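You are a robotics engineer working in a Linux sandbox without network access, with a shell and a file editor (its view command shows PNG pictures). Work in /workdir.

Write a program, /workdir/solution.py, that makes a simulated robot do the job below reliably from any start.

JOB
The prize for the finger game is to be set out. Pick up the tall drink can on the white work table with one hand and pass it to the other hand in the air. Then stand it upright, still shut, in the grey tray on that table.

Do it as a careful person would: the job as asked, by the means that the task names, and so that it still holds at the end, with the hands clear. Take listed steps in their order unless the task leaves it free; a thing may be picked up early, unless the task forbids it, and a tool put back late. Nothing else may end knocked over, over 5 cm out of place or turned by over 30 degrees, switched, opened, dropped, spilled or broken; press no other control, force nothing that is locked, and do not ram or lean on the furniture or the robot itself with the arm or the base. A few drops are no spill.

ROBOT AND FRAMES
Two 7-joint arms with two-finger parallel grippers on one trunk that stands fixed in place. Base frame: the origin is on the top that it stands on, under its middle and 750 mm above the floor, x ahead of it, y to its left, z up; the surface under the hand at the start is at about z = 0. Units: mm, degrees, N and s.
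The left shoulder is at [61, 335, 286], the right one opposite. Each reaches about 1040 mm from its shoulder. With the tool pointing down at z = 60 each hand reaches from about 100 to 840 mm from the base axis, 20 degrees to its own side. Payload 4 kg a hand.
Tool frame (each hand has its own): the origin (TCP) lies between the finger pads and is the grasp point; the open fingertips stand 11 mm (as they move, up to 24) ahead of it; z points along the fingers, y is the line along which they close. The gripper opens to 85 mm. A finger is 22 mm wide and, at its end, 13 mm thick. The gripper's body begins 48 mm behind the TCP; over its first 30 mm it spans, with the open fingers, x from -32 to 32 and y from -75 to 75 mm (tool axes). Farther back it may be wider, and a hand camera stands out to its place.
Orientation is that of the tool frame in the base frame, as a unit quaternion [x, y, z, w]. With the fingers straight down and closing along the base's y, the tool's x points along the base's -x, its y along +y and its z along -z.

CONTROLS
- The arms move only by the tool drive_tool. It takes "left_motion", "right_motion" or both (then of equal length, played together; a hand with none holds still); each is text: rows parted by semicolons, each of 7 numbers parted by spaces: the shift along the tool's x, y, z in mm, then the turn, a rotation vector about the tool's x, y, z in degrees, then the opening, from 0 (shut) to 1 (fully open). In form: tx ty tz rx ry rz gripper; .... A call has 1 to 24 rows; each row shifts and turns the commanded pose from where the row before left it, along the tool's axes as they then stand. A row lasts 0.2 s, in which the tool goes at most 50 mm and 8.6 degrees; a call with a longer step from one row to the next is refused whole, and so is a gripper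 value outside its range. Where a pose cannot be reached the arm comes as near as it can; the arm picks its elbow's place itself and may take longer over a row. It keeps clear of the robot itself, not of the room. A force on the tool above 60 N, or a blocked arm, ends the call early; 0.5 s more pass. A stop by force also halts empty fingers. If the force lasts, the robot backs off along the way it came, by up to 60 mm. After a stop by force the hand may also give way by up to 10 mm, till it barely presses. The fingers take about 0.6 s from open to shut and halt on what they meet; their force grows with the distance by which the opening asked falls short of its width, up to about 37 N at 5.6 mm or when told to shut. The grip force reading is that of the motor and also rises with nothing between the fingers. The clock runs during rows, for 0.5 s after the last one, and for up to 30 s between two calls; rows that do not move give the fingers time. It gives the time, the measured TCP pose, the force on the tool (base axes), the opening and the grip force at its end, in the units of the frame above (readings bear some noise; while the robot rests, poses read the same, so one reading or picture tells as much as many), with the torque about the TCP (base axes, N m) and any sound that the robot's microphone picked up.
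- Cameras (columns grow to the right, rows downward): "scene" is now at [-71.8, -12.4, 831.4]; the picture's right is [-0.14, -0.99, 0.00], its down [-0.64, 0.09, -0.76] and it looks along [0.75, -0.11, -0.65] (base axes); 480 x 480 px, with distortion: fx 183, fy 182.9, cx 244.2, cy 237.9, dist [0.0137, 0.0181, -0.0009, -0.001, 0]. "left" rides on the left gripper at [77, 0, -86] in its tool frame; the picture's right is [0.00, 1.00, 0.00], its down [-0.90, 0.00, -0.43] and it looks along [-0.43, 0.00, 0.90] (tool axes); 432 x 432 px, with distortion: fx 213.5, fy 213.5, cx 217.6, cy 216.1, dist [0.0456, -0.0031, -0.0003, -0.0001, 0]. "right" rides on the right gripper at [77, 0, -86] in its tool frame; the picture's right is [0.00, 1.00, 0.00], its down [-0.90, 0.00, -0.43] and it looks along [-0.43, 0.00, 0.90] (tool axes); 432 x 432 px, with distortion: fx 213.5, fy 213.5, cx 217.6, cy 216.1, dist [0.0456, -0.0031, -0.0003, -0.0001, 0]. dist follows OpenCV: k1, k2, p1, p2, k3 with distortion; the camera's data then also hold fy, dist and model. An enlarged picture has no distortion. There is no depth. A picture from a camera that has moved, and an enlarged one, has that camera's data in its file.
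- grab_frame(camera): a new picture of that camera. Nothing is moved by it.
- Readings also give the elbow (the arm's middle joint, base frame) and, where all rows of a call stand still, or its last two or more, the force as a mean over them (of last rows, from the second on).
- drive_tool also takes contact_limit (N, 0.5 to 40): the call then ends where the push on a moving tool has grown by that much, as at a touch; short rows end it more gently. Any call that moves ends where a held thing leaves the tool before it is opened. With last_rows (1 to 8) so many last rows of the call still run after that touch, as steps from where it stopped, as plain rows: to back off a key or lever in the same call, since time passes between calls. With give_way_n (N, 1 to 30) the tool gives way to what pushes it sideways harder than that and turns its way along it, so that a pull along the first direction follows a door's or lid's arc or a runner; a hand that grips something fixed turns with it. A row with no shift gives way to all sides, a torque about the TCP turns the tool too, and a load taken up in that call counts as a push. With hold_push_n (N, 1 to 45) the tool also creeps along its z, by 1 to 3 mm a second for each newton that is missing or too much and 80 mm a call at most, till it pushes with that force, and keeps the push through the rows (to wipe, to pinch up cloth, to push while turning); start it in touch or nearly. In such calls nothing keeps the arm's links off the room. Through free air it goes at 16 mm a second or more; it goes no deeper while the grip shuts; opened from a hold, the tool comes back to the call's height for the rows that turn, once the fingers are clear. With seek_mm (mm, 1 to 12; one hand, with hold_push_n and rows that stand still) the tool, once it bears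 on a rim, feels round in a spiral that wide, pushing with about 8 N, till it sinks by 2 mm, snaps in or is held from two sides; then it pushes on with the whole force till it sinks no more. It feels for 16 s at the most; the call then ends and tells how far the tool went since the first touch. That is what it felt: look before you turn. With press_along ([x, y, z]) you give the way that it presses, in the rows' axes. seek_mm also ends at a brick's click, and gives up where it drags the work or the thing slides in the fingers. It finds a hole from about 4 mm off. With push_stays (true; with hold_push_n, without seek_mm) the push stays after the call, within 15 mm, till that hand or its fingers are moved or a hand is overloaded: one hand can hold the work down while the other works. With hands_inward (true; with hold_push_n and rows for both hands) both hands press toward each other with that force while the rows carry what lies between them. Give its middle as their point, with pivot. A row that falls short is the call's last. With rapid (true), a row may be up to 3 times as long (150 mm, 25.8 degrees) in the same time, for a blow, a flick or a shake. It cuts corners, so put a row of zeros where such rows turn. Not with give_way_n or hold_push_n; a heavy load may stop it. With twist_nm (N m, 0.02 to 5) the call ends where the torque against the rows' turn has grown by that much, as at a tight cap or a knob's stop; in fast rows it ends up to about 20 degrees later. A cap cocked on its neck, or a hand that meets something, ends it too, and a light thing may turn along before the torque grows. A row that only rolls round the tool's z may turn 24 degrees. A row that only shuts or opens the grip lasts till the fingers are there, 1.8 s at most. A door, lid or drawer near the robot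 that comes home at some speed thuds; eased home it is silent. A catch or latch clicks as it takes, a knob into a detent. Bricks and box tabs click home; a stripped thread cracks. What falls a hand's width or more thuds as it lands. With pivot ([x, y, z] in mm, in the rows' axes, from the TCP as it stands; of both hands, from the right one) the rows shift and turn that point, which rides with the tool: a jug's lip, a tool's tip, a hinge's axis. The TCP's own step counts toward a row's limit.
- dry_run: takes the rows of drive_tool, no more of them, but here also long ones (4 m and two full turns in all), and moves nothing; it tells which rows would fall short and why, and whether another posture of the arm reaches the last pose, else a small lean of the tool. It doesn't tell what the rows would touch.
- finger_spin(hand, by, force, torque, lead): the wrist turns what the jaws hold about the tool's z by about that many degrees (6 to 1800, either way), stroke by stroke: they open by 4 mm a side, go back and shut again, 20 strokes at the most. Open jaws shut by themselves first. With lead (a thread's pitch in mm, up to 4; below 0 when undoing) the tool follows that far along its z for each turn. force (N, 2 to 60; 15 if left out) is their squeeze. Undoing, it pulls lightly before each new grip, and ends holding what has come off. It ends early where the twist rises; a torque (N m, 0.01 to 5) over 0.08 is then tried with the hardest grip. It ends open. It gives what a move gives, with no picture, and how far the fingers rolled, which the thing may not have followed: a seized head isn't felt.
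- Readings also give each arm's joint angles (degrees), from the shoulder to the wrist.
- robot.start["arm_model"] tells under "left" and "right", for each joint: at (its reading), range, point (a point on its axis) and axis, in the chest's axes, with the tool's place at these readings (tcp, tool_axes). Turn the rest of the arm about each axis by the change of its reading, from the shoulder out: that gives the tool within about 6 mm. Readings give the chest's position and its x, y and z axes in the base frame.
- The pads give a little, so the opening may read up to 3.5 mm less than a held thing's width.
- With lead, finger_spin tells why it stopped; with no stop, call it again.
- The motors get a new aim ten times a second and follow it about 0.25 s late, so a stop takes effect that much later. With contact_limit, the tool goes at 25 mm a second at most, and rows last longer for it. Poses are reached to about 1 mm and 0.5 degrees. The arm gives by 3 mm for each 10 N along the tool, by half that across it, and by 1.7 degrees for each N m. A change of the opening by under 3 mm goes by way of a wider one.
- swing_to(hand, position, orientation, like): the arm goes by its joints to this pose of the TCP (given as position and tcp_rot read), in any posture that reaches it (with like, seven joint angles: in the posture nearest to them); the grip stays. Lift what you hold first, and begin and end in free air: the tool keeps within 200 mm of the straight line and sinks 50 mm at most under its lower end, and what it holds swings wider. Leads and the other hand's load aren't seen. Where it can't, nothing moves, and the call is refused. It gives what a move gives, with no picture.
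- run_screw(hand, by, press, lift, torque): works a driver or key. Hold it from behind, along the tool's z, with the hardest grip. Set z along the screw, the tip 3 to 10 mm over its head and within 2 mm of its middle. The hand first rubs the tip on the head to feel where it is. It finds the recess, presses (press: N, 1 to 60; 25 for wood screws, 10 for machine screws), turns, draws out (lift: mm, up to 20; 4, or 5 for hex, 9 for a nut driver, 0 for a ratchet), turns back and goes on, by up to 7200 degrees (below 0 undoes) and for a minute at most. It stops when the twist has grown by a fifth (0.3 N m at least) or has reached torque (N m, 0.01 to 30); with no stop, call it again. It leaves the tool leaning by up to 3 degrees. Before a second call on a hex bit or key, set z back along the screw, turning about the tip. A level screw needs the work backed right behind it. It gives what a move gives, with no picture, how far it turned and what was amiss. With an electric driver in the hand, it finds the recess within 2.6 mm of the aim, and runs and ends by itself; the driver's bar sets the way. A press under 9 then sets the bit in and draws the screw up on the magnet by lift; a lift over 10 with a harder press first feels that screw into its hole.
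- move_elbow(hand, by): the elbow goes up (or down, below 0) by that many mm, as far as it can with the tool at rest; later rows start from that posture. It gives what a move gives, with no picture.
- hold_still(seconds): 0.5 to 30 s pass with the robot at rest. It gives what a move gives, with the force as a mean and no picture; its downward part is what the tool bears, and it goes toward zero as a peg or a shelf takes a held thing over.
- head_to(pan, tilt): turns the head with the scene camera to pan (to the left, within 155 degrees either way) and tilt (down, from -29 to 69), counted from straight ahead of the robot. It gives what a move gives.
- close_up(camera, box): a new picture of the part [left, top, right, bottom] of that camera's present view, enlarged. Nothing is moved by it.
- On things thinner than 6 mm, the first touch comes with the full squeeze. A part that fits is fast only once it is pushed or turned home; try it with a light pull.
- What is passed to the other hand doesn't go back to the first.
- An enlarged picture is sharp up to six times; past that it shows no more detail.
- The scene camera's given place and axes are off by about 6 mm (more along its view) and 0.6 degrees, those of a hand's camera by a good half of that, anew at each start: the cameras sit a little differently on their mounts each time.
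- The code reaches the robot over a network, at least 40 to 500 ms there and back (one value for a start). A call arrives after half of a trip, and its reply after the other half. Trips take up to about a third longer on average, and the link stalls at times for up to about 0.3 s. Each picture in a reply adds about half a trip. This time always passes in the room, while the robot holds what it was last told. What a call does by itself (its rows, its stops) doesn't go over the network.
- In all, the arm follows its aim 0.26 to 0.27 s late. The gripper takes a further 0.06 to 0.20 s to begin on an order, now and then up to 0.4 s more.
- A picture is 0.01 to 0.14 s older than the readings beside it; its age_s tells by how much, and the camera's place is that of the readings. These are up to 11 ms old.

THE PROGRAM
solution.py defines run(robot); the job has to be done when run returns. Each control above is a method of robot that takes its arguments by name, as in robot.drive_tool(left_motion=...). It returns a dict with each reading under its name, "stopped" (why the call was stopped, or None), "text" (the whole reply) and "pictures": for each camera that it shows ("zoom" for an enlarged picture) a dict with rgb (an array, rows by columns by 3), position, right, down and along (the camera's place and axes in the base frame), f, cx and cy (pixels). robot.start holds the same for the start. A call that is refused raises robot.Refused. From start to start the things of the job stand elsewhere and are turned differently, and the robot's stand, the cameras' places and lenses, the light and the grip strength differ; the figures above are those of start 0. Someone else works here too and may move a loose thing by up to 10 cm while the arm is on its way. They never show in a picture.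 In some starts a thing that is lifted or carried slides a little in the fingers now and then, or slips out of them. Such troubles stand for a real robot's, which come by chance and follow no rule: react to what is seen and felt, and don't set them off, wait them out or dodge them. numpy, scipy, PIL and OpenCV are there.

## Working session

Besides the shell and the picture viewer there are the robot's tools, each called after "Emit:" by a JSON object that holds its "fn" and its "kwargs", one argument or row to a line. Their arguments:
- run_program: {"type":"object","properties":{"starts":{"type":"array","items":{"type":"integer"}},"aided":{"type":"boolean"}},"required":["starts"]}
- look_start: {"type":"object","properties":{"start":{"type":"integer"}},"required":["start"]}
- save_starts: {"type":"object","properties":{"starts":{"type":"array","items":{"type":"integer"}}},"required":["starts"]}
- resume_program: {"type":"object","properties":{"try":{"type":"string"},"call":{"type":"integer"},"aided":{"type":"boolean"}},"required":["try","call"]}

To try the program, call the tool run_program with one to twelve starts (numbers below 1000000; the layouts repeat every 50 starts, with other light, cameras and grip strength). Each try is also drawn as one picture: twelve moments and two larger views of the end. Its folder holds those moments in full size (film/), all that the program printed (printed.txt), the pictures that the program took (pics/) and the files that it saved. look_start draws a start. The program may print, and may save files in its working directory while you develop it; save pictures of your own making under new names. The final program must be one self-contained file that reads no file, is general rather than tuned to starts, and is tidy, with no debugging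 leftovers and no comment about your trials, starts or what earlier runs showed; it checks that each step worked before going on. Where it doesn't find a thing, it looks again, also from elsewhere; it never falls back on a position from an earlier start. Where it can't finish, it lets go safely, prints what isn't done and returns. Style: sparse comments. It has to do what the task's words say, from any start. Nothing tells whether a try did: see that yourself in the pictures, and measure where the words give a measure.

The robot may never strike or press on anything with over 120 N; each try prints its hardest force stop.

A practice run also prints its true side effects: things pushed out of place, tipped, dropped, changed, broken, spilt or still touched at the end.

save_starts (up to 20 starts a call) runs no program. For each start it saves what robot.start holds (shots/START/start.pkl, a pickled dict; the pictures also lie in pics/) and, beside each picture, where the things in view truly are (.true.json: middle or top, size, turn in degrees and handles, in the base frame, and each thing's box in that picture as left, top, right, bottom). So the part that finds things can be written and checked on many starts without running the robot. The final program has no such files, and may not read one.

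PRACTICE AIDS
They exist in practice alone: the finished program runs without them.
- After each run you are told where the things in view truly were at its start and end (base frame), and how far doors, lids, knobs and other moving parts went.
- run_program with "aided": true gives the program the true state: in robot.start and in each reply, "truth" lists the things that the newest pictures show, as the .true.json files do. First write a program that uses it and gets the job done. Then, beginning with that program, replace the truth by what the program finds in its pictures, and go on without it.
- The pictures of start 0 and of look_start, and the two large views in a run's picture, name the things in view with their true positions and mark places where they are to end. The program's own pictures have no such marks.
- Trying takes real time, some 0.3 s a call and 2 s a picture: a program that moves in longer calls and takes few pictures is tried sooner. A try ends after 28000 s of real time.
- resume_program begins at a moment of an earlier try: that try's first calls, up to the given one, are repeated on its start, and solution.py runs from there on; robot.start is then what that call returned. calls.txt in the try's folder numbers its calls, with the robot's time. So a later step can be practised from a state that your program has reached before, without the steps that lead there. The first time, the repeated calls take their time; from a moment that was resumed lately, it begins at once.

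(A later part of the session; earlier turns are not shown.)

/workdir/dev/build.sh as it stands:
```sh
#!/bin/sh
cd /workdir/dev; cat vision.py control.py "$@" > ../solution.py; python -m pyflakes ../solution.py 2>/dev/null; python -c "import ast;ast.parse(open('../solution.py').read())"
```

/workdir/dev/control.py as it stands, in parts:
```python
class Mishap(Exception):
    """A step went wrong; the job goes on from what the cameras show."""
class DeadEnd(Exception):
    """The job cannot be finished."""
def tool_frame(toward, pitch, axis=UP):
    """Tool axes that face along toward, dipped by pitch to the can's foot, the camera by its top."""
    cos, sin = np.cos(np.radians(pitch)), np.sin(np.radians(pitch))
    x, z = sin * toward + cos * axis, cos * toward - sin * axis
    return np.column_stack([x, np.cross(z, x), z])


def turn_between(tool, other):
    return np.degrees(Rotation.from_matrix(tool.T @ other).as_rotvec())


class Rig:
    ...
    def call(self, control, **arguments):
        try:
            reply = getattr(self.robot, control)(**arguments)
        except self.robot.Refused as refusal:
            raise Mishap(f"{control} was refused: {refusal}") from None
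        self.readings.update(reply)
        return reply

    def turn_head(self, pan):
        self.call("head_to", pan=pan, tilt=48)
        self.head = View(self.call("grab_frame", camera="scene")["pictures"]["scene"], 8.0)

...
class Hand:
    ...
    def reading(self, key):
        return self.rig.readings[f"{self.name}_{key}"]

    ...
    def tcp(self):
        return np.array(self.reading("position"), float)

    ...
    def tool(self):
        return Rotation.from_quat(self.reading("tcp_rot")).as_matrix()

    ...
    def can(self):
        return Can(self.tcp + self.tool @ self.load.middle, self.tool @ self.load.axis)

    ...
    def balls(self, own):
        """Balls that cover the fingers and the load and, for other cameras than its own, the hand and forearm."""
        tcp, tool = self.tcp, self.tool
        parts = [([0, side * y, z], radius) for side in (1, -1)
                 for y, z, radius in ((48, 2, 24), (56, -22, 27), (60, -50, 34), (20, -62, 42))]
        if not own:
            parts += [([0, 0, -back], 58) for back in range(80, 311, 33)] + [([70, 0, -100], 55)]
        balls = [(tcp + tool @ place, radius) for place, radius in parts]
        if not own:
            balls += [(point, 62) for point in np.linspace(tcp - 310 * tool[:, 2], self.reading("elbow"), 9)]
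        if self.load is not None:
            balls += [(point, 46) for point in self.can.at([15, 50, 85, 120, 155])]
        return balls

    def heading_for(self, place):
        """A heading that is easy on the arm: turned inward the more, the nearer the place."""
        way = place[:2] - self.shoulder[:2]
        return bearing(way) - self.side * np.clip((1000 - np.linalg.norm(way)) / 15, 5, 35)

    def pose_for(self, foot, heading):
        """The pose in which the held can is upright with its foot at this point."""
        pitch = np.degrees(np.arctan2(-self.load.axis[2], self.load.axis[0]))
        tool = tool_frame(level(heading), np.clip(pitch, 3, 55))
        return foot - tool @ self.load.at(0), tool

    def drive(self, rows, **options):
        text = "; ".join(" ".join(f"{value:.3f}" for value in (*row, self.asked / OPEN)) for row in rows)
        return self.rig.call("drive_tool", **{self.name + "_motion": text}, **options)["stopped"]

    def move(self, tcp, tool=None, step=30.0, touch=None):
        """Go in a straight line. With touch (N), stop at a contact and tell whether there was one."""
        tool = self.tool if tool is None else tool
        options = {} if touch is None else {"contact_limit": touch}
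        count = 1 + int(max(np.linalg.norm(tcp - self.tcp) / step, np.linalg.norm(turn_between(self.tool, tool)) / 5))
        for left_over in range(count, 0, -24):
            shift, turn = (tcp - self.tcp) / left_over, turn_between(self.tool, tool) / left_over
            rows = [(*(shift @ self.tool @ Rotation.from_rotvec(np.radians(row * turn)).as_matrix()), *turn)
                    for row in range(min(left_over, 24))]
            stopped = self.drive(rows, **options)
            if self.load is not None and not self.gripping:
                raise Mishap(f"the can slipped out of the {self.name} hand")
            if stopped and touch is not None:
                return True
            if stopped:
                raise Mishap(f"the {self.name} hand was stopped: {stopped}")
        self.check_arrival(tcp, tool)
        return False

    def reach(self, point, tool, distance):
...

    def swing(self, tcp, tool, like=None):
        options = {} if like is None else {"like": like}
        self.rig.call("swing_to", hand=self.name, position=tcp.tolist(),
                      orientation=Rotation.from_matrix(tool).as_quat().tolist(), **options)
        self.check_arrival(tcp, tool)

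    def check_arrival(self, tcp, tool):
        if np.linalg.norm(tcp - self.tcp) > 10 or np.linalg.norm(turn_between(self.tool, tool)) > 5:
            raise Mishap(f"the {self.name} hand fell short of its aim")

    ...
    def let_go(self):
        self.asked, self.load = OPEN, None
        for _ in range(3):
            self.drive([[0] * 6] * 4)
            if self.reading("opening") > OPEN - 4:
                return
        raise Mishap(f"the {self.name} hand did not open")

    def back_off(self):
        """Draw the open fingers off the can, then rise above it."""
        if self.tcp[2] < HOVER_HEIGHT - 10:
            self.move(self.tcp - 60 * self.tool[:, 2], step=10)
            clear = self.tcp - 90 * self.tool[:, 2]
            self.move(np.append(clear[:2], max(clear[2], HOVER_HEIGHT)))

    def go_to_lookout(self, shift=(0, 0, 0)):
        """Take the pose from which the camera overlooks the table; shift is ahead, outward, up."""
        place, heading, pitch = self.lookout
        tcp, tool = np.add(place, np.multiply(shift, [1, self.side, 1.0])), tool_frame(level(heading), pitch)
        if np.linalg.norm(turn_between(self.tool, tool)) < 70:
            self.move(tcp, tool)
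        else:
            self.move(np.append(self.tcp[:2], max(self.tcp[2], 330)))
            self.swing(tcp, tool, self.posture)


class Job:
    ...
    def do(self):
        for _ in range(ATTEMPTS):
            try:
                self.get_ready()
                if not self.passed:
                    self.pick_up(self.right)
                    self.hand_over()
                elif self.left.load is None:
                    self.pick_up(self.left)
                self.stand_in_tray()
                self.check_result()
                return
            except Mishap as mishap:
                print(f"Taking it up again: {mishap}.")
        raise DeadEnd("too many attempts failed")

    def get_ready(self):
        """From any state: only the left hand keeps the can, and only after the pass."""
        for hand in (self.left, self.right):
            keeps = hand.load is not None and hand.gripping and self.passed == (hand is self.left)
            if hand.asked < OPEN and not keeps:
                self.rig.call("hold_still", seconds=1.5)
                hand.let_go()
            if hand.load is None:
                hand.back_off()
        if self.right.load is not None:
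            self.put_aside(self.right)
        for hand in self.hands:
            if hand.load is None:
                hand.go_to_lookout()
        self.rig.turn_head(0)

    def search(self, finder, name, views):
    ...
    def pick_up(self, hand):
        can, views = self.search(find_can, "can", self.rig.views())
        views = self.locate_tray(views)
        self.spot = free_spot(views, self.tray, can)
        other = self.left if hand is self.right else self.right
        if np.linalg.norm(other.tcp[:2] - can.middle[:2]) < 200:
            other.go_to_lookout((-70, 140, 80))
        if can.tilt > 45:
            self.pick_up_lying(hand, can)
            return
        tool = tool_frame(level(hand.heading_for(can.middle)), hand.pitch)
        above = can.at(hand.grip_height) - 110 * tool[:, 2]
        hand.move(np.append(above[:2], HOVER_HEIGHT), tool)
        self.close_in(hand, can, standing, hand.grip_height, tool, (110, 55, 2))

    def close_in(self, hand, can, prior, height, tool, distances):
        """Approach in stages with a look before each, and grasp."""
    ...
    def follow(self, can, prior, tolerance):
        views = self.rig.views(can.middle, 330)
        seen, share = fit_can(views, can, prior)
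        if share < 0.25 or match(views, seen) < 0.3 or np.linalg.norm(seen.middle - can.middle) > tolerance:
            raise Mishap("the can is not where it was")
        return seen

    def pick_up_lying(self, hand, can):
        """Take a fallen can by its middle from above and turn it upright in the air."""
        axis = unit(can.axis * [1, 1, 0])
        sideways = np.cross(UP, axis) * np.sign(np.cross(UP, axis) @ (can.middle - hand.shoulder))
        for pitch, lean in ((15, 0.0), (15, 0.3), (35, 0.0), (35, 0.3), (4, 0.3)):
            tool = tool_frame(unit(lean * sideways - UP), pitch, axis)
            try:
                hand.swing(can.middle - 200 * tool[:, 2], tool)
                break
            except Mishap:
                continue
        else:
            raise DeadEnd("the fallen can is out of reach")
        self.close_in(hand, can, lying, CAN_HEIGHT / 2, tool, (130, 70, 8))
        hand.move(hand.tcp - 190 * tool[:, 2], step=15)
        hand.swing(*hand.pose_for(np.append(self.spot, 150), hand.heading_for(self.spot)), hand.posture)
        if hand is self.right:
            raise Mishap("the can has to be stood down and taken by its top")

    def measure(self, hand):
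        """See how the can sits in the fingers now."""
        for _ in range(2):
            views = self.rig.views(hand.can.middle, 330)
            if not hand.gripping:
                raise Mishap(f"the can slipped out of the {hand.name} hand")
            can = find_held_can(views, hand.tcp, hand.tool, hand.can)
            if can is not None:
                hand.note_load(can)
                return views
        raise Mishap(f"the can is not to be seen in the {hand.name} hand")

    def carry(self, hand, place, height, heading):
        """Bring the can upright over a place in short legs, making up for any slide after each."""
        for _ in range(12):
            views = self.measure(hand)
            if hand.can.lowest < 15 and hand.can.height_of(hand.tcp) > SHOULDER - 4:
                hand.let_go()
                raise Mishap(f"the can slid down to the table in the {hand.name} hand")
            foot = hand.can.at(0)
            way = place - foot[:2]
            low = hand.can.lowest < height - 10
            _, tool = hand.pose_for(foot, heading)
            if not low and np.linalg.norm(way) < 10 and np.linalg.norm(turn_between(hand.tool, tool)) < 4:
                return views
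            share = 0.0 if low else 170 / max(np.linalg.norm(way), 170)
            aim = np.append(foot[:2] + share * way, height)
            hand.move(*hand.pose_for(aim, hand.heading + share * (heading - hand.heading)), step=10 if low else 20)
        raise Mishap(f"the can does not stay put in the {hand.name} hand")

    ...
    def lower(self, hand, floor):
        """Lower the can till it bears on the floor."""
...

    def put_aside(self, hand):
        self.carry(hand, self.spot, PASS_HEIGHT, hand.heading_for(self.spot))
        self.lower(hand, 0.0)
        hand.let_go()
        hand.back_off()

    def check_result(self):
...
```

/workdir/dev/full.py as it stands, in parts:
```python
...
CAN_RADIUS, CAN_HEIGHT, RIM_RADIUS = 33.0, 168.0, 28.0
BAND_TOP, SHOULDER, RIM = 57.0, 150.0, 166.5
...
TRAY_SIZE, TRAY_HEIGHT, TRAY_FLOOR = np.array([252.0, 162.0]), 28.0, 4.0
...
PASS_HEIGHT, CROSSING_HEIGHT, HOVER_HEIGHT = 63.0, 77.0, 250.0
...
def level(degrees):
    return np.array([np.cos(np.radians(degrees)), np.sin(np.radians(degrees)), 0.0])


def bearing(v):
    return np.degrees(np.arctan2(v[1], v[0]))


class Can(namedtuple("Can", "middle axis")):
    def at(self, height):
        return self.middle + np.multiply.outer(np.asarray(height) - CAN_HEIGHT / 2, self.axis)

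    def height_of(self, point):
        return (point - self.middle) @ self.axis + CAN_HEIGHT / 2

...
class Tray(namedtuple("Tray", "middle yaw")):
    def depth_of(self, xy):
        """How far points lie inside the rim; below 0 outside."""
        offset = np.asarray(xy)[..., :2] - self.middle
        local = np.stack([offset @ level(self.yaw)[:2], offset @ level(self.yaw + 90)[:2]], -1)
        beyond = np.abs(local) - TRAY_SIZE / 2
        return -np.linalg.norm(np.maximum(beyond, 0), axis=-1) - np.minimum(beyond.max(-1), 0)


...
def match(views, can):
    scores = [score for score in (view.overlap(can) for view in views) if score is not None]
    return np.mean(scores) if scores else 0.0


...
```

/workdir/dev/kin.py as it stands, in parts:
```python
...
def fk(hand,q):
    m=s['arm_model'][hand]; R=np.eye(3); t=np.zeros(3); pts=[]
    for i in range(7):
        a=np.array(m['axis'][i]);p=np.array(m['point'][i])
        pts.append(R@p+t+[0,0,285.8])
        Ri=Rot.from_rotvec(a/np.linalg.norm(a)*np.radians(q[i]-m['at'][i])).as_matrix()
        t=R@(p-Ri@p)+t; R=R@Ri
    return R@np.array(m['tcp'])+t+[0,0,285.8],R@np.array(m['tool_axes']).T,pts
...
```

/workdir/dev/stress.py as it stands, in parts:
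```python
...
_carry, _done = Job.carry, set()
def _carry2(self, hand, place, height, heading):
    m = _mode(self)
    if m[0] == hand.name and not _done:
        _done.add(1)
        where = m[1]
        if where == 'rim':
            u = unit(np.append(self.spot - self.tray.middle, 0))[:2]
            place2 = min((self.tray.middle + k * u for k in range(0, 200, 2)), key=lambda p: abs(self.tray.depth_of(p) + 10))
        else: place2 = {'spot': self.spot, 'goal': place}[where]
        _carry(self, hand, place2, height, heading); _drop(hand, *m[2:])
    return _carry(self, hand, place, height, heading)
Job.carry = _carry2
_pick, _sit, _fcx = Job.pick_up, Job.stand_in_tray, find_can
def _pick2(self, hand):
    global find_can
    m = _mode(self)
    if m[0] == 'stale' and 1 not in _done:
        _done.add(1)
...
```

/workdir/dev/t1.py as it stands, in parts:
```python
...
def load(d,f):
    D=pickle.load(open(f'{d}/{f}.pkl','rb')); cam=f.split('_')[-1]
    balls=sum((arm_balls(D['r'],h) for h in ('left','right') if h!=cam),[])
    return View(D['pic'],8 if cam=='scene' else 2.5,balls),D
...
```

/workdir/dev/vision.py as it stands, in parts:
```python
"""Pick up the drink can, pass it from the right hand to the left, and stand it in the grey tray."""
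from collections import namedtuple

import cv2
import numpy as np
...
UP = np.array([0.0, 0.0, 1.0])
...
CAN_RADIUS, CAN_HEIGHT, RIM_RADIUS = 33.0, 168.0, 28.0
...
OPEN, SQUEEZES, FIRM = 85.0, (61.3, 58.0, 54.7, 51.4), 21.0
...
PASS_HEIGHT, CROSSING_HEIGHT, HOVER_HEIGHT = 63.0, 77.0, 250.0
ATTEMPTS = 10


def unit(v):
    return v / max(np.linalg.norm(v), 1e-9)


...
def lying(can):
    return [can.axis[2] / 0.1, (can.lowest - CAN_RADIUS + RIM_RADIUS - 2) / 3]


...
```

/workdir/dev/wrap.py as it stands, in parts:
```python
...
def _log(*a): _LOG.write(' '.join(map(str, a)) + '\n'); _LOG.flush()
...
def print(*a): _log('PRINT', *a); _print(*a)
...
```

```bash
cd /workdir; cat > dev/elb.py <<'E'
import re,glob,numpy as np,sys
sys.path.insert(0,'/workdir/dev')
from kin import fk
for d in sys.argv[2:]:
    print(d)
    for l in open(d+'/log.txt'):
        m=re.match(r'(#\d+) t=\S+ (drive_tool|swing_to|move_elbow) (\w+) .* p=(\S+) .* q=\[(.*?)\]',l)
        if m and m.group(3)==sys.argv[1]:
            q=[float(v) for v in m.group(5).split(',')]; p,R,pts=fk(m.group(3),q)
            print(m.group(1),m.group(2)[:5],m.group(4),m.group(5),'elbow',pts[3].round(),'wrist',pts[5].round())
E
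python dev/elb.py right runs/009_start68 runs/009_start108 runs/008_start18
```

```text
runs/009_start68
#1 drive [403,-220,330] -36,19,-73,93,19,81,142 elbow [ 160. -415.  686.] wrist [ 399. -215.  642.]
#2 swing [560,-270,320] -44,13,-30,124,90,-37,-53 elbow [ 122. -398.  697.] wrist [ 343. -423.  475.]
#10 drive [799,-200,250] -6,40,-13,98,33,-22,-15 elbow [ 327. -364.  609.] wrist [ 537. -309.  381.]
#12 drive [796,-204,177] -2,47,-6,100,28,-33,-12 elbow [ 367. -346.  573.] wrist [ 538. -313.  311.]
#14 drive [845,-184,152] -0,54,-7,89,29,-28,-13 elbow [ 400. -335.  534.] wrist [ 587. -291.  285.]
#16 drive [888,-168,132] 2,60,-8,79,29,-25,-13 elbow [ 424. -323.  497.] wrist [ 626. -266.  263.]
#18 drive [888,-168,132] 2,60,-7,79,28,-25,-13 elbow [ 424. -323.  497.] wrist [ 627. -272.  262.]
#19 drive [887,-168,132] 2,60,-7,79,28,-25,-13 elbow [ 424. -323.  497.] wrist [ 627. -272.  262.]
#23 drive [892,-168,195] -2,55,-15,76,35,-13,-17 elbow [ 403. -348.  528.] wrist [ 636. -270.  332.]
#27 drive [725,-152,197] -42,86,-92,89,67,30,22 elbow [ 364. -619.  322.] wrist [ 577. -389.  339.]
#31 drive [627,-138,197] -43,95,-103,88,54,51,47 elbow [ 358. -626.  255.] wrist [ 579. -415.  331.]
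#49 drive [626,-137,198] -43,95,-103,88,53,52,47 elbow [ 358. -626.  255.] wrist [ 579. -415.  331.]
#50 drive [617,-191,223] -48,94,-106,87,50,59,49 elbow [ 331. -651.  263.] wrist [ 569. -467.  354.]
#51 drive [602,-271,263] -54,92,-111,83,44,69,53 elbow [ 296. -679.  277.] wrist [ 555. -543.  394.]
runs/009_start108
#1 drive [513,-175,286] -8,31,-46,78,22,80,142 elbow [ 270. -367.  649.] wrist [ 512. -173.  597.]
#2 drive [515,-177,377] -6,29,-47,63,21,95,145 elbow [ 258. -358.  656.] wrist [ 511. -174.  691.]
#3 drive [515,-176,376] -6,29,-47,63,21,95,145 elbow [ 258. -358.  656.] wrist [ 511. -174.  691.]
#4 swing [560,-270,320] -45,13,-31,124,90,-37,-54 elbow [ 120. -399.  697.] wrist [ 343. -424.  476.]
#12 drive [779,-155,250] -4,40,-15,100,34,-23,-15 elbow [ 328. -354.  609.] wrist [ 526. -282.  376.]
#14 drive [772,-160,178] -1,47,-10,103,28,-34,-9 elbow [ 367. -341.  574.] wrist [ 521. -284.  306.]
#16 drive [819,-137,152] 2,53,-10,92,28,-30,-9 elbow [ 395. -324.  540.] wrist [ 570. -257.  287.]
#18 drive [862,-118,131] 3,59,-11,82,28,-26,-10 elbow [ 420. -317.  504.] wrist [ 610. -241.  265.]
#20 drive [861,-117,132] 3,59,-11,82,28,-26,-10 elbow [ 420. -317.  504.] wrist [ 610. -241.  265.]
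#21 drive [861,-117,132] 3,59,-11,82,28,-26,-10 elbow [ 420. -317.  504.] wrist [ 610. -241.  265.]
#25 drive [865,-115,189] 1,54,-16,80,32,-14,-13 elbow [ 399. -330.  535.] wrist [ 616. -234.  327.]
#29 drive [697,-115,193] -40,86,-91,91,64,30,25 elbow [ 374. -609.  322.] wrist [ 571. -364.  333.]
#33 drive [618,-115,193] -42,94,-101,91,54,48,44 elbow [ 364. -621.  263.] wrist [ 568. -392.  329.]
#51 drive [618,-114,194] -42,94,-101,91,54,48,44 elbow [ 364. -621.  263.] wrist [ 568. -392.  329.]
#52 drive [609,-169,220] -47,93,-105,90,50,55,46 elbow [ 337. -647.  270.] wrist [ 561. -444.  357.]
#53 drive [596,-250,259] -54,91,-110,86,45,66,51 elbow [ 296. -679.  284.] wrist [ 547. -526.  397.]
runs/008_start18
#1 drive [492,-228,330] -25,31,-64,79,27,87,142 elbow [ 248. -428.  649.] wrist [ 495. -234.  634.]
#2 swing [560,-270,320] -45,13,-30,124,91,-37,-54 elbow [ 120. -399.  697.] wrist [ 342. -428.  475.]
#10 drive [798,-202,249] -6,40,-13,98,32,-23,-15 elbow [ 327. -364.  609.] wrist [ 537. -309.  381.]
#12 drive [800,-200,177] -1,48,-7,100,27,-33,-11 elbow [ 372. -341.  568.] wrist [ 537. -300.  304.]
#14 drive [845,-185,152] -0,54,-8,90,28,-29,-12 elbow [ 400. -335.  534.] wrist [ 582. -285.  283.]
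#16 drive [891,-165,132] 1,60,-9,78,29,-23,-13 elbow [ 424. -329.  497.] wrist [ 631. -271.  268.]
#18 drive [891,-166,133] 1,60,-9,78,29,-23,-13 elbow [ 424. -329.  497.] wrist [ 631. -271.  268.]
#19 drive [891,-166,133] 1,60,-9,78,29,-23,-13 elbow [ 424. -329.  497.] wrist [ 631. -271.  268.]
#20 drive [891,-166,133] 1,60,-9,78,29,-23,-13 elbow [ 424. -329.  497.] wrist [ 631. -271.  268.]
#24 drive [891,-166,202] -2,54,-14,77,33,-16,-15 elbow [ 399. -347.  534.] wrist [ 633. -275.  337.]
#28 drive [723,-154,201] -28,54,-36,91,109,-32,-50 elbow [ 356. -495.  536.] wrist [ 571. -394.  330.]
#32 drive [618,-148,202] -28,52,-31,90,128,-54,-55 elbow [ 348. -490.  547.] wrist [ 571. -420.  338.]
#51 drive [618,-148,202] -28,52,-31,90,128,-54,-56 elbow [ 348. -490.  547.] wrist [ 571. -420.  338.]
#52 drive [610,-204,229] -33,49,-29,88,130,-62,-57 elbow [ 321. -507.  564.] wrist [ 564. -476.  366.]
#53 drive [595,-283,271] -40,46,-27,83,134,-74,-60 elbow [ 286. -528.  580.] wrist [ 548. -556.  409.]
```

```bash
cd /workdir/dev && cp control.py control_v1.py && cp vision.py vision_v1.py && python - <<'E'
s=open('vision.py').read()
s=s.replace("from collections import namedtuple\n","from collections import namedtuple\nfrom itertools import product\n")
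s=s.replace("ATTEMPTS = 10\n","""# The arm (mm): from the TCP back to the wrist, the wrist's reach, and the elbow's least height.
HAND_LENGTH, WRIST_REACH, ELBOW_HEIGHT = 310.0, 715.0, 380.0
ATTEMPTS = 16
""")
s=s.replace("(can.lowest - CAN_RADIUS + RIM_RADIUS - 2) / 3]","(can.lowest - CAN_RADIUS + RIM_RADIUS - 1) / 1.5]")
open('vision.py','w').write(s)

s=open('control.py').read()
def rep(a,b):
    global s
    assert s.count(a)==1,(s.count(a),a)
    s=s.replace(a,b)
rep("np.linspace(tcp - 310 * tool[:, 2], self.reading","np.linspace(tcp - HAND_LENGTH * tool[:, 2], self.reading")
rep('''    def drive(self, rows, **options):
        text = "; ".join(" ".join(f"{value:.3f}" for value in (*row, self.asked / OPEN)) for row in rows)
        return self.rig.call("drive_tool", **{self.name + "_motion": text}, **options)["stopped"]
''','''    def spans(self, tcp, tool):
        return np.linalg.norm(tcp - HAND_LENGTH * tool[:, 2] - self.shoulder) < WRIST_REACH

    def rows_to(self, tcp, tool, count):
        start = self.tool
        shift, turn = (tcp - self.tcp) / count, turn_between(start, tool) / count
        return [(*(shift @ start @ Rotation.from_rotvec(np.radians(row * turn)).as_matrix()), *turn)
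                for row in range(count)]

    def motion(self, rows):
        text = "; ".join(" ".join(f"{value:.3f}" for value in (*row, self.asked / OPEN)) for row in rows)
        return {self.name + "_motion": text}

    def drive(self, rows, **options):
        return self.rig.call("drive_tool", **self.motion(rows), **options)["stopped"]
''')
rep('''            shift, turn = (tcp - self.tcp) / left_over, turn_between(self.tool, tool) / left_over
            rows = [(*(shift @ self.tool @ Rotation.from_rotvec(np.radians(row * turn)).as_matrix()), *turn)
                    for row in range(min(left_over, 24))]
            stopped = self.drive(rows, **options)
''','''            stopped = self.drive(self.rows_to(tcp, tool, left_over)[:24], **options)
''')
rep('''                raise Mishap(f"the {self.name} hand was stopped: {stopped}")
''','''                raise Mishap(f"the {self.name} hand was stopped: {stopped}")
            if touch is None and self.reading("elbow")[2] < ELBOW_HEIGHT:
                self.rig.call("move_elbow", hand=self.name, by=ELBOW_HEIGHT + 100 - self.reading("elbow")[2])
''')
rep('''    def swing(self, tcp, tool, like=None):
        options = {} if like is None else {"like": like}
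        self.rig.call("swing_to", hand=self.name, position=tcp.tolist(),
                      orientation=Rotation.from_matrix(tool).as_quat().tolist(), **options)
        self.check_arrival(tcp, tool)
''','''    def swing(self, tcp, tool, **options):
        """Go by the joints; False if there is no such way."""
        try:
            self.rig.call("swing_to", hand=self.name, position=tcp.tolist(),
                          orientation=Rotation.from_matrix(tool).as_quat().tolist(), **options)
        except Mishap:
            return False
        self.check_arrival(tcp, tool)
        return True

    def travel(self, tcp, tool):
        """Go far through free air, straight if the arm can follow; False if there is no way."""
        if not self.spans(tcp, tool):
            return False
        if "short" not in self.rig.call("dry_run", **self.motion(self.rows_to(tcp, tool, 12)))["text"]:
            return not self.move(tcp, tool)
        return self.swing(tcp, tool, like=self.posture) or self.swing(tcp, tool)
''')
rep('''        if np.linalg.norm(turn_between(self.tool, tool)) < 70:
            self.move(tcp, tool)
        else:
            self.move(np.append(self.tcp[:2], max(self.tcp[2], 330)))
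            self.swing(tcp, tool, self.posture)
''','''        if np.linalg.norm(turn_between(self.tool, tool)) > 70:
            inward = 120 * unit(self.shoulder - self.tcp) * [1, 1, 0] * (not self.spans(self.tcp + 150 * UP, self.tool))
            self.move(np.append(self.tcp[:2], max(self.tcp[2], 330)) + inward)
            self.swing(tcp, tool, like=self.posture)
        self.move(tcp, tool)
''')
open('control.py','w').write(s)
E
grep -n "dry_run" -A6 ../runs/00[1-5]*/printed.txt | head -30; grep -rn "in reach\|fall short" ../runs/*/*.txt | cut -c1-400 | head
```

```text
../runs/004_start0/printed.txt:36:{'stopped': None, 'text': 'every row is in reach', 'every row is in reach': '', 'truth': [{'name': 'beer can', 'centre': [718.0, -169.0, 84.0], 'size': [66.0, 64.0, 168.0], 'yaw': 156.0, 'tilt': 0, 'foot_top_z': [0.0, 168.0]}, {'name': 'print tray', 'top': [560.0, 111.0, 3.0], 'size': [244.0, 154.0], 'yaw': -90.0}, {'name': 'ring pull', 'centre': [718.0, -170.0, 1
../runs/005_start0/printed.txt:156:left hand would fall short: row 1, 2 (row 1: joint 4 at its end (1 is at the shoulder); short by 542.0 mm and 0.0 degrees; another posture of the arm reaches the last pose)
```

```bash
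cd /workdir/dev && python - <<'E'
s=open('control.py').read()
def rep(a,b):
    global s
    assert s.count(a)==1,(s.count(a),a)
    s=s.replace(a,b)
rep('''        if "short" not in self.rig.call("dry_run", **self.motion(self.rows_to(tcp, tool, 12)))["text"]:
            return not self.move(tcp, tool)
        return self.swing(tcp, tool, like=self.posture) or self.swing(tcp, tool)
''','''        if "every row is in reach" not in self.rig.call("dry_run", **self.motion(self.rows_to(tcp, tool, 12)))["text"]:
            return self.swing(tcp, tool)
        self.move(tcp, tool)
        return True
''')
rep('''    def swing(self, tcp, tool, **options):
        """Go by the joints; False if there is no such way."""
        try:
            self.rig.call("swing_to", hand=self.name, position=tcp.tolist(),
                          orientation=Rotation.from_matrix(tool).as_quat().tolist(), **options)
        except Mishap:
            return False
        self.check_arrival(tcp, tool)
        return True
''','''    def swing(self, tcp, tool):
        """Go by the joints, if possible into the usual posture; False if there is no way."""
        for options in ({"like": self.posture}, {}):
            try:
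                self.rig.call("swing_to", hand=self.name, position=tcp.tolist(),
                              orientation=Rotation.from_matrix(tool).as_quat().tolist(), **options)
            except Mishap:
                continue
            self.check_arrival(tcp, tool)
            return True
        return False
''')
rep('''            inward = 120 * unit(self.shoulder - self.tcp) * [1, 1, 0] * (not self.spans(self.tcp + 150 * UP, self.tool))
            self.move(np.append(self.tcp[:2], max(self.tcp[2], 330)) + inward)
            self.swing(tcp, tool, like=self.posture)
        self.move(tcp, tool)
''','''            self.move(np.append((0.75 * self.tcp + 0.25 * tcp)[:2], max(self.tcp[2], 330)))
            if self.swing(tcp, tool):
                return
        self.move(tcp, tool)
''')
rep('''        for hand in self.hands:
            if hand.load is None:
                hand.go_to_lookout()
        self.rig.turn_head(0)
''','''        if self.left.load is None:
            for hand in self.hands[::-1] if self.passed else self.hands:
                hand.go_to_lookout()
        self.rig.turn_head(0)
''')
rep("if np.linalg.norm(other.tcp[:2] - can.middle[:2]) < 200:","if can.tilt > 45 or np.linalg.norm(other.tcp[:2] - can.middle[:2]) < 200:")
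rep("match(views, seen) < 0.3 or","match(views, seen) < 0.2 or")
a=s.index("    def pick_up_lying"); b=s.index("    def measure(")
s=s[:a]+'''    def pick_up_lying(self, hand, can):
        """Take a fallen can by its middle from above and turn it upright in the air."""
        down = unit(can.axis[2] * can.axis - UP)
        outward = np.cross(down, can.axis)
        outward *= np.sign(outward @ (can.middle - hand.shoulder))
        for pitch, lean in product((15, 28, 5, -25, -45), (0.0, 0.2, 0.38)):
            tool = tool_frame(unit(down + lean * outward), pitch, can.axis)
            if hand.spans(can.middle, tool) and hand.travel(can.middle - 150 * tool[:, 2], tool):
                break
        else:
            raise DeadEnd("the fallen can is out of reach")
        self.close_in(hand, can, lying, CAN_HEIGHT / 2, tool, (70, 3))
        hand.move(hand.tcp - 150 * tool[:, 2], step=15)
        if pitch < 0:
            self.lay_down(hand, pitch)
            raise Mishap("the can had to be laid down within easier reach")
        place = self.tray.middle if hand is self.left else self.spot
        if not hand.travel(*hand.pose_for(np.append(place, 120), hand.heading_for(place))):
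            self.lay_down(hand, pitch)
            raise Mishap("the can could not be turned upright from where it lay")
        if hand is self.right:
            raise Mishap("the can has to be stood down and taken by its top")

    def lay_down(self, hand, pitch):
        """Lay the can on the free spot, its top pointing outward, where the hand takes it most easily."""
        ahead = bearing(self.spot - hand.shoulder[:2])
        tool = tool_frame(unit(0.2 * level(ahead - 30 * hand.side) - UP), pitch, level(ahead + 60 * hand.side))
        if not hand.travel(np.append(self.spot, 140), tool):
            raise DeadEnd("the fallen can cannot be turned upright")
        hand.move(hand.tcp - (hand.can.lowest + 14) * UP, step=3, touch=4)
        hand.let_go()

'''+s[b:]
rep('''            if hand.can.lowest < 15 and hand.can.height_of(hand.tcp) > SHOULDER - 4:
                hand.let_go()
                raise Mishap(f"the can slid down to the table in the {hand.name} hand")
            foot = hand.can.at(0)
''','''            foot = hand.can.at(0)
            if hand.can.height_of(hand.tcp) > SHOULDER and abs(self.tray.depth_of(foot)) > CAN_RADIUS + 12:
                self.set_down(hand)
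                raise Mishap(f"the can slid so far that the {hand.name} hand needs a new grip")
''')
rep('''            share = 0.0 if low else 170 / max(np.linalg.norm(way), 170)
            aim = np.append(foot[:2] + share * way, height)
            hand.move(*hand.pose_for(aim, hand.heading + share * (heading - hand.heading)), step=10 if low else 20)
''','''            if low:
                hand.move(*hand.pose_for(np.append(foot[:2], height), hand.heading), step=10)
                continue
            # The hand takes its heading last: turning far out would make the elbow sink.
            aim = np.append(foot[:2] + way * 170 / max(np.linalg.norm(way), 170), height)
            hand.move(*hand.pose_for(aim, heading if np.linalg.norm(way) < 110 else hand.heading_for(aim)), step=20)
''')
rep('''    def put_aside(self, hand):
        self.carry(hand, self.spot, PASS_HEIGHT, hand.heading_for(self.spot))
        self.lower(hand, 0.0)
        hand.let_go()
        hand.back_off()
''','''    def set_down(self, hand):
        """Stand the can straight below where it hangs."""
        foot = hand.can.at(0)
        if hand.can.tilt > 5:
            hand.move(*hand.pose_for(np.append(foot[:2], max(foot[2], 15)), hand.heading), step=10)
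        self.lower(hand, TRAY_FLOOR if self.tray.depth_of(foot) > 0 else 0.0)
        hand.let_go()
        hand.back_off()
''')
rep('''            self.put_aside(self.right)
''','''            self.carry(self.right, self.spot, PASS_HEIGHT, self.right.heading_for(self.spot))
            self.set_down(self.right)
''')
open('control.py','w').write(s)
E
cat > /tmp/xy.py <<'E'
import json,glob
for n in range(30):
    j=json.load(open(glob.glob(f'/workdir/shots/{n}/**/*scene*.true.json',recursive=True)[0]))
    j=j if isinstance(j,list) else j['things']
    d={t['name']:t for t in j}
    print(n,d['beer can']['centre'][:2],d['print tray']['top'][:2],d['print tray']['yaw'],'tumbler',d['tumbler']['centre'][:2])
E
python /tmp/xy.py
```

```text
0 [718.0, -169.0] [560.0, 111.0] -90.0 tumbler [550.0, -450.0]
1 [657.0, -213.0] [588.0, 27.0] 10.0 tumbler [500.0, -450.0]
2 [733.0, -11.0] [560.0, 161.0] -90.0 tumbler [550.0, -400.0]
3 [743.0, -289.0] [510.0, 111.0] -90.0 tumbler [500.0, -450.0]
4 [688.0, -12.0] [510.0, 111.0] -90.0 tumbler [500.0, -450.0]
5 [704.0, -120.0] [510.0, 111.0] -90.0 tumbler [500.0, -450.0]
6 [642.0, -195.0] [569.0, 80.0] 76.0 tumbler [500.0, -350.0]
7 [874.0, -177.0] [510.0, 161.0] -90.0 tumbler [500.0, -400.0]
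8 [863.0, -114.0] [510.0, 161.0] -90.0 tumbler [500.0, -400.0]
9 [681.0, -41.0] [510.0, 161.0] -90.0 tumbler [500.0, -400.0]
10 [653.0, -268.0] [510.0, 161.0] -90.0 tumbler [500.0, -400.0]
11 [640.0, -201.0] [510.0, 111.0] -90.0 tumbler [500.0, -450.0]
12 [643.0, -230.0] [510.0, 111.0] -90.0 tumbler [500.0, -450.0]
13 [706.0, -132.0] [510.0, 161.0] -90.0 tumbler [500.0, -400.0]
14 [805.0, -183.0] [532.0, 0.0] 92.0 tumbler [500.0, -400.0]
15 [718.0, -26.0] [560.0, 211.0] -90.0 tumbler [550.0, -350.0]
16 [790.0, 35.0] [587.0, 105.0] -123.0 tumbler [500.0, -350.0]
17 [789.0, -196.0] [510.0, 161.0] -90.0 tumbler [500.0, -400.0]
18 [893.0, -166.0] [588.0, 85.0] 97.0 tumbler [550.0, -400.0]
19 [792.0, -66.0] [560.0, 161.0] -90.0 tumbler [550.0, -400.0]
20 [783.0, 63.0] [593.0, 126.0] 87.0 tumbler [550.0, -350.0]
21 [871.0, -83.0] [510.0, 111.0] -90.0 tumbler [500.0, -450.0]
22 [826.0, 9.0] [510.0, 161.0] -90.0 tumbler [500.0, -400.0]
23 [727.0, 53.0] [510.0, 211.0] -90.0 tumbler [500.0, -350.0]
24 [601.0, -274.0] [510.0, 161.0] -90.0 tumbler [500.0, -400.0]
25 [665.0, -267.0] [510.0, 111.0] -90.0 tumbler [500.0, -450.0]
26 [867.0, -50.0] [545.0, 89.0] 92.0 tumbler [500.0, -400.0]
27 [826.0, 37.0] [560.0, 161.0] -90.0 tumbler [550.0, -400.0]
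28 [703.0, -132.0] [510.0, 161.0] -90.0 tumbler [500.0, -400.0]
29 [762.0, -83.0] [510.0, 161.0] -90.0 tumbler [500.0, -400.0]
```

```bash
cd /workdir/dev && python - <<'E'
s=open('stress.py').read()
s=s.replace("""        where = m[1]
""","""        where = m[1]
        if where == 'lay':
            _carry(self, hand, place, 100, hand.heading_for(place))
            xy, yaw = np.array(m[2], float), m[3]
            out = level(yaw + 90); out *= np.sign(out[:2] @ (xy - hand.shoulder[:2]))
            tool = tool_frame(unit(0.3 * out - UP), hand.pitch, level(yaw))
            tcp = np.append(xy, 170) - tool @ hand.load.middle
            if hand is self.left: self.right.go_to_lookout((-70, 140, 80))
            ok = hand.travel(tcp, tool); _log('PRINT forced lay', ok)
            if ok:
                hand.move(hand.tcp - (hand.can.lowest + 14) * UP, step=6, touch=4); hand.let_go(); raise Mishap('forced lay')
            return _carry(self, hand, place, height, heading)
""")
open('stress.py','w').write(s)
open('modes2.py','w').write('''MODES = {(657,-213): ('right','spot',-30,0,22), (863,-114): ('left','spot',-30,0,22), (893,-166): ('left','rim'),
 (733,-11): ('right','lay',(680,-120),180), (688,-12): ('right','lay',(650,-150),-90), (704,-120): ('right','lay',(660,-150),110),
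 (681,-41): ('left','lay',(620,-30),150), (642,-195): ('left','lay',(640,-90),-150)}
''')
E
./build.sh wrap.py modes2.py stress.py; grep -n "^MODES" ../solution.py; cat modes1.py | head -3; tail -3 stress.py
```

```text
937:MODES = {(657,-213): ('right','spot',-30,0,22), (863,-114): ('left','spot',-30,0,22), (893,-166): ('left','rim'),
MODES = {(657,-213): ('right','spot'), (733,-11): ('left','goal'), (893,-166): ('left','rim'), (642,-195): ('right','spot',-30,0,22),
         (863,-114): ('left','spot',-30,0,22), (681,-41): ('stale',(-30,45),(60,-75)), (688,-12): ('right','spot',0,32,22), (704,-120): ('left','goal',-30,0,26)}
    if m[0] == 'stale' and 2 not in _done: _done.add(2); self.tray = Tray(self.tray.middle + m[2], self.tray.yaw)
    return _sit(self)
Job.pick_up, Job.stand_in_tray = _pick2, _sit2
```

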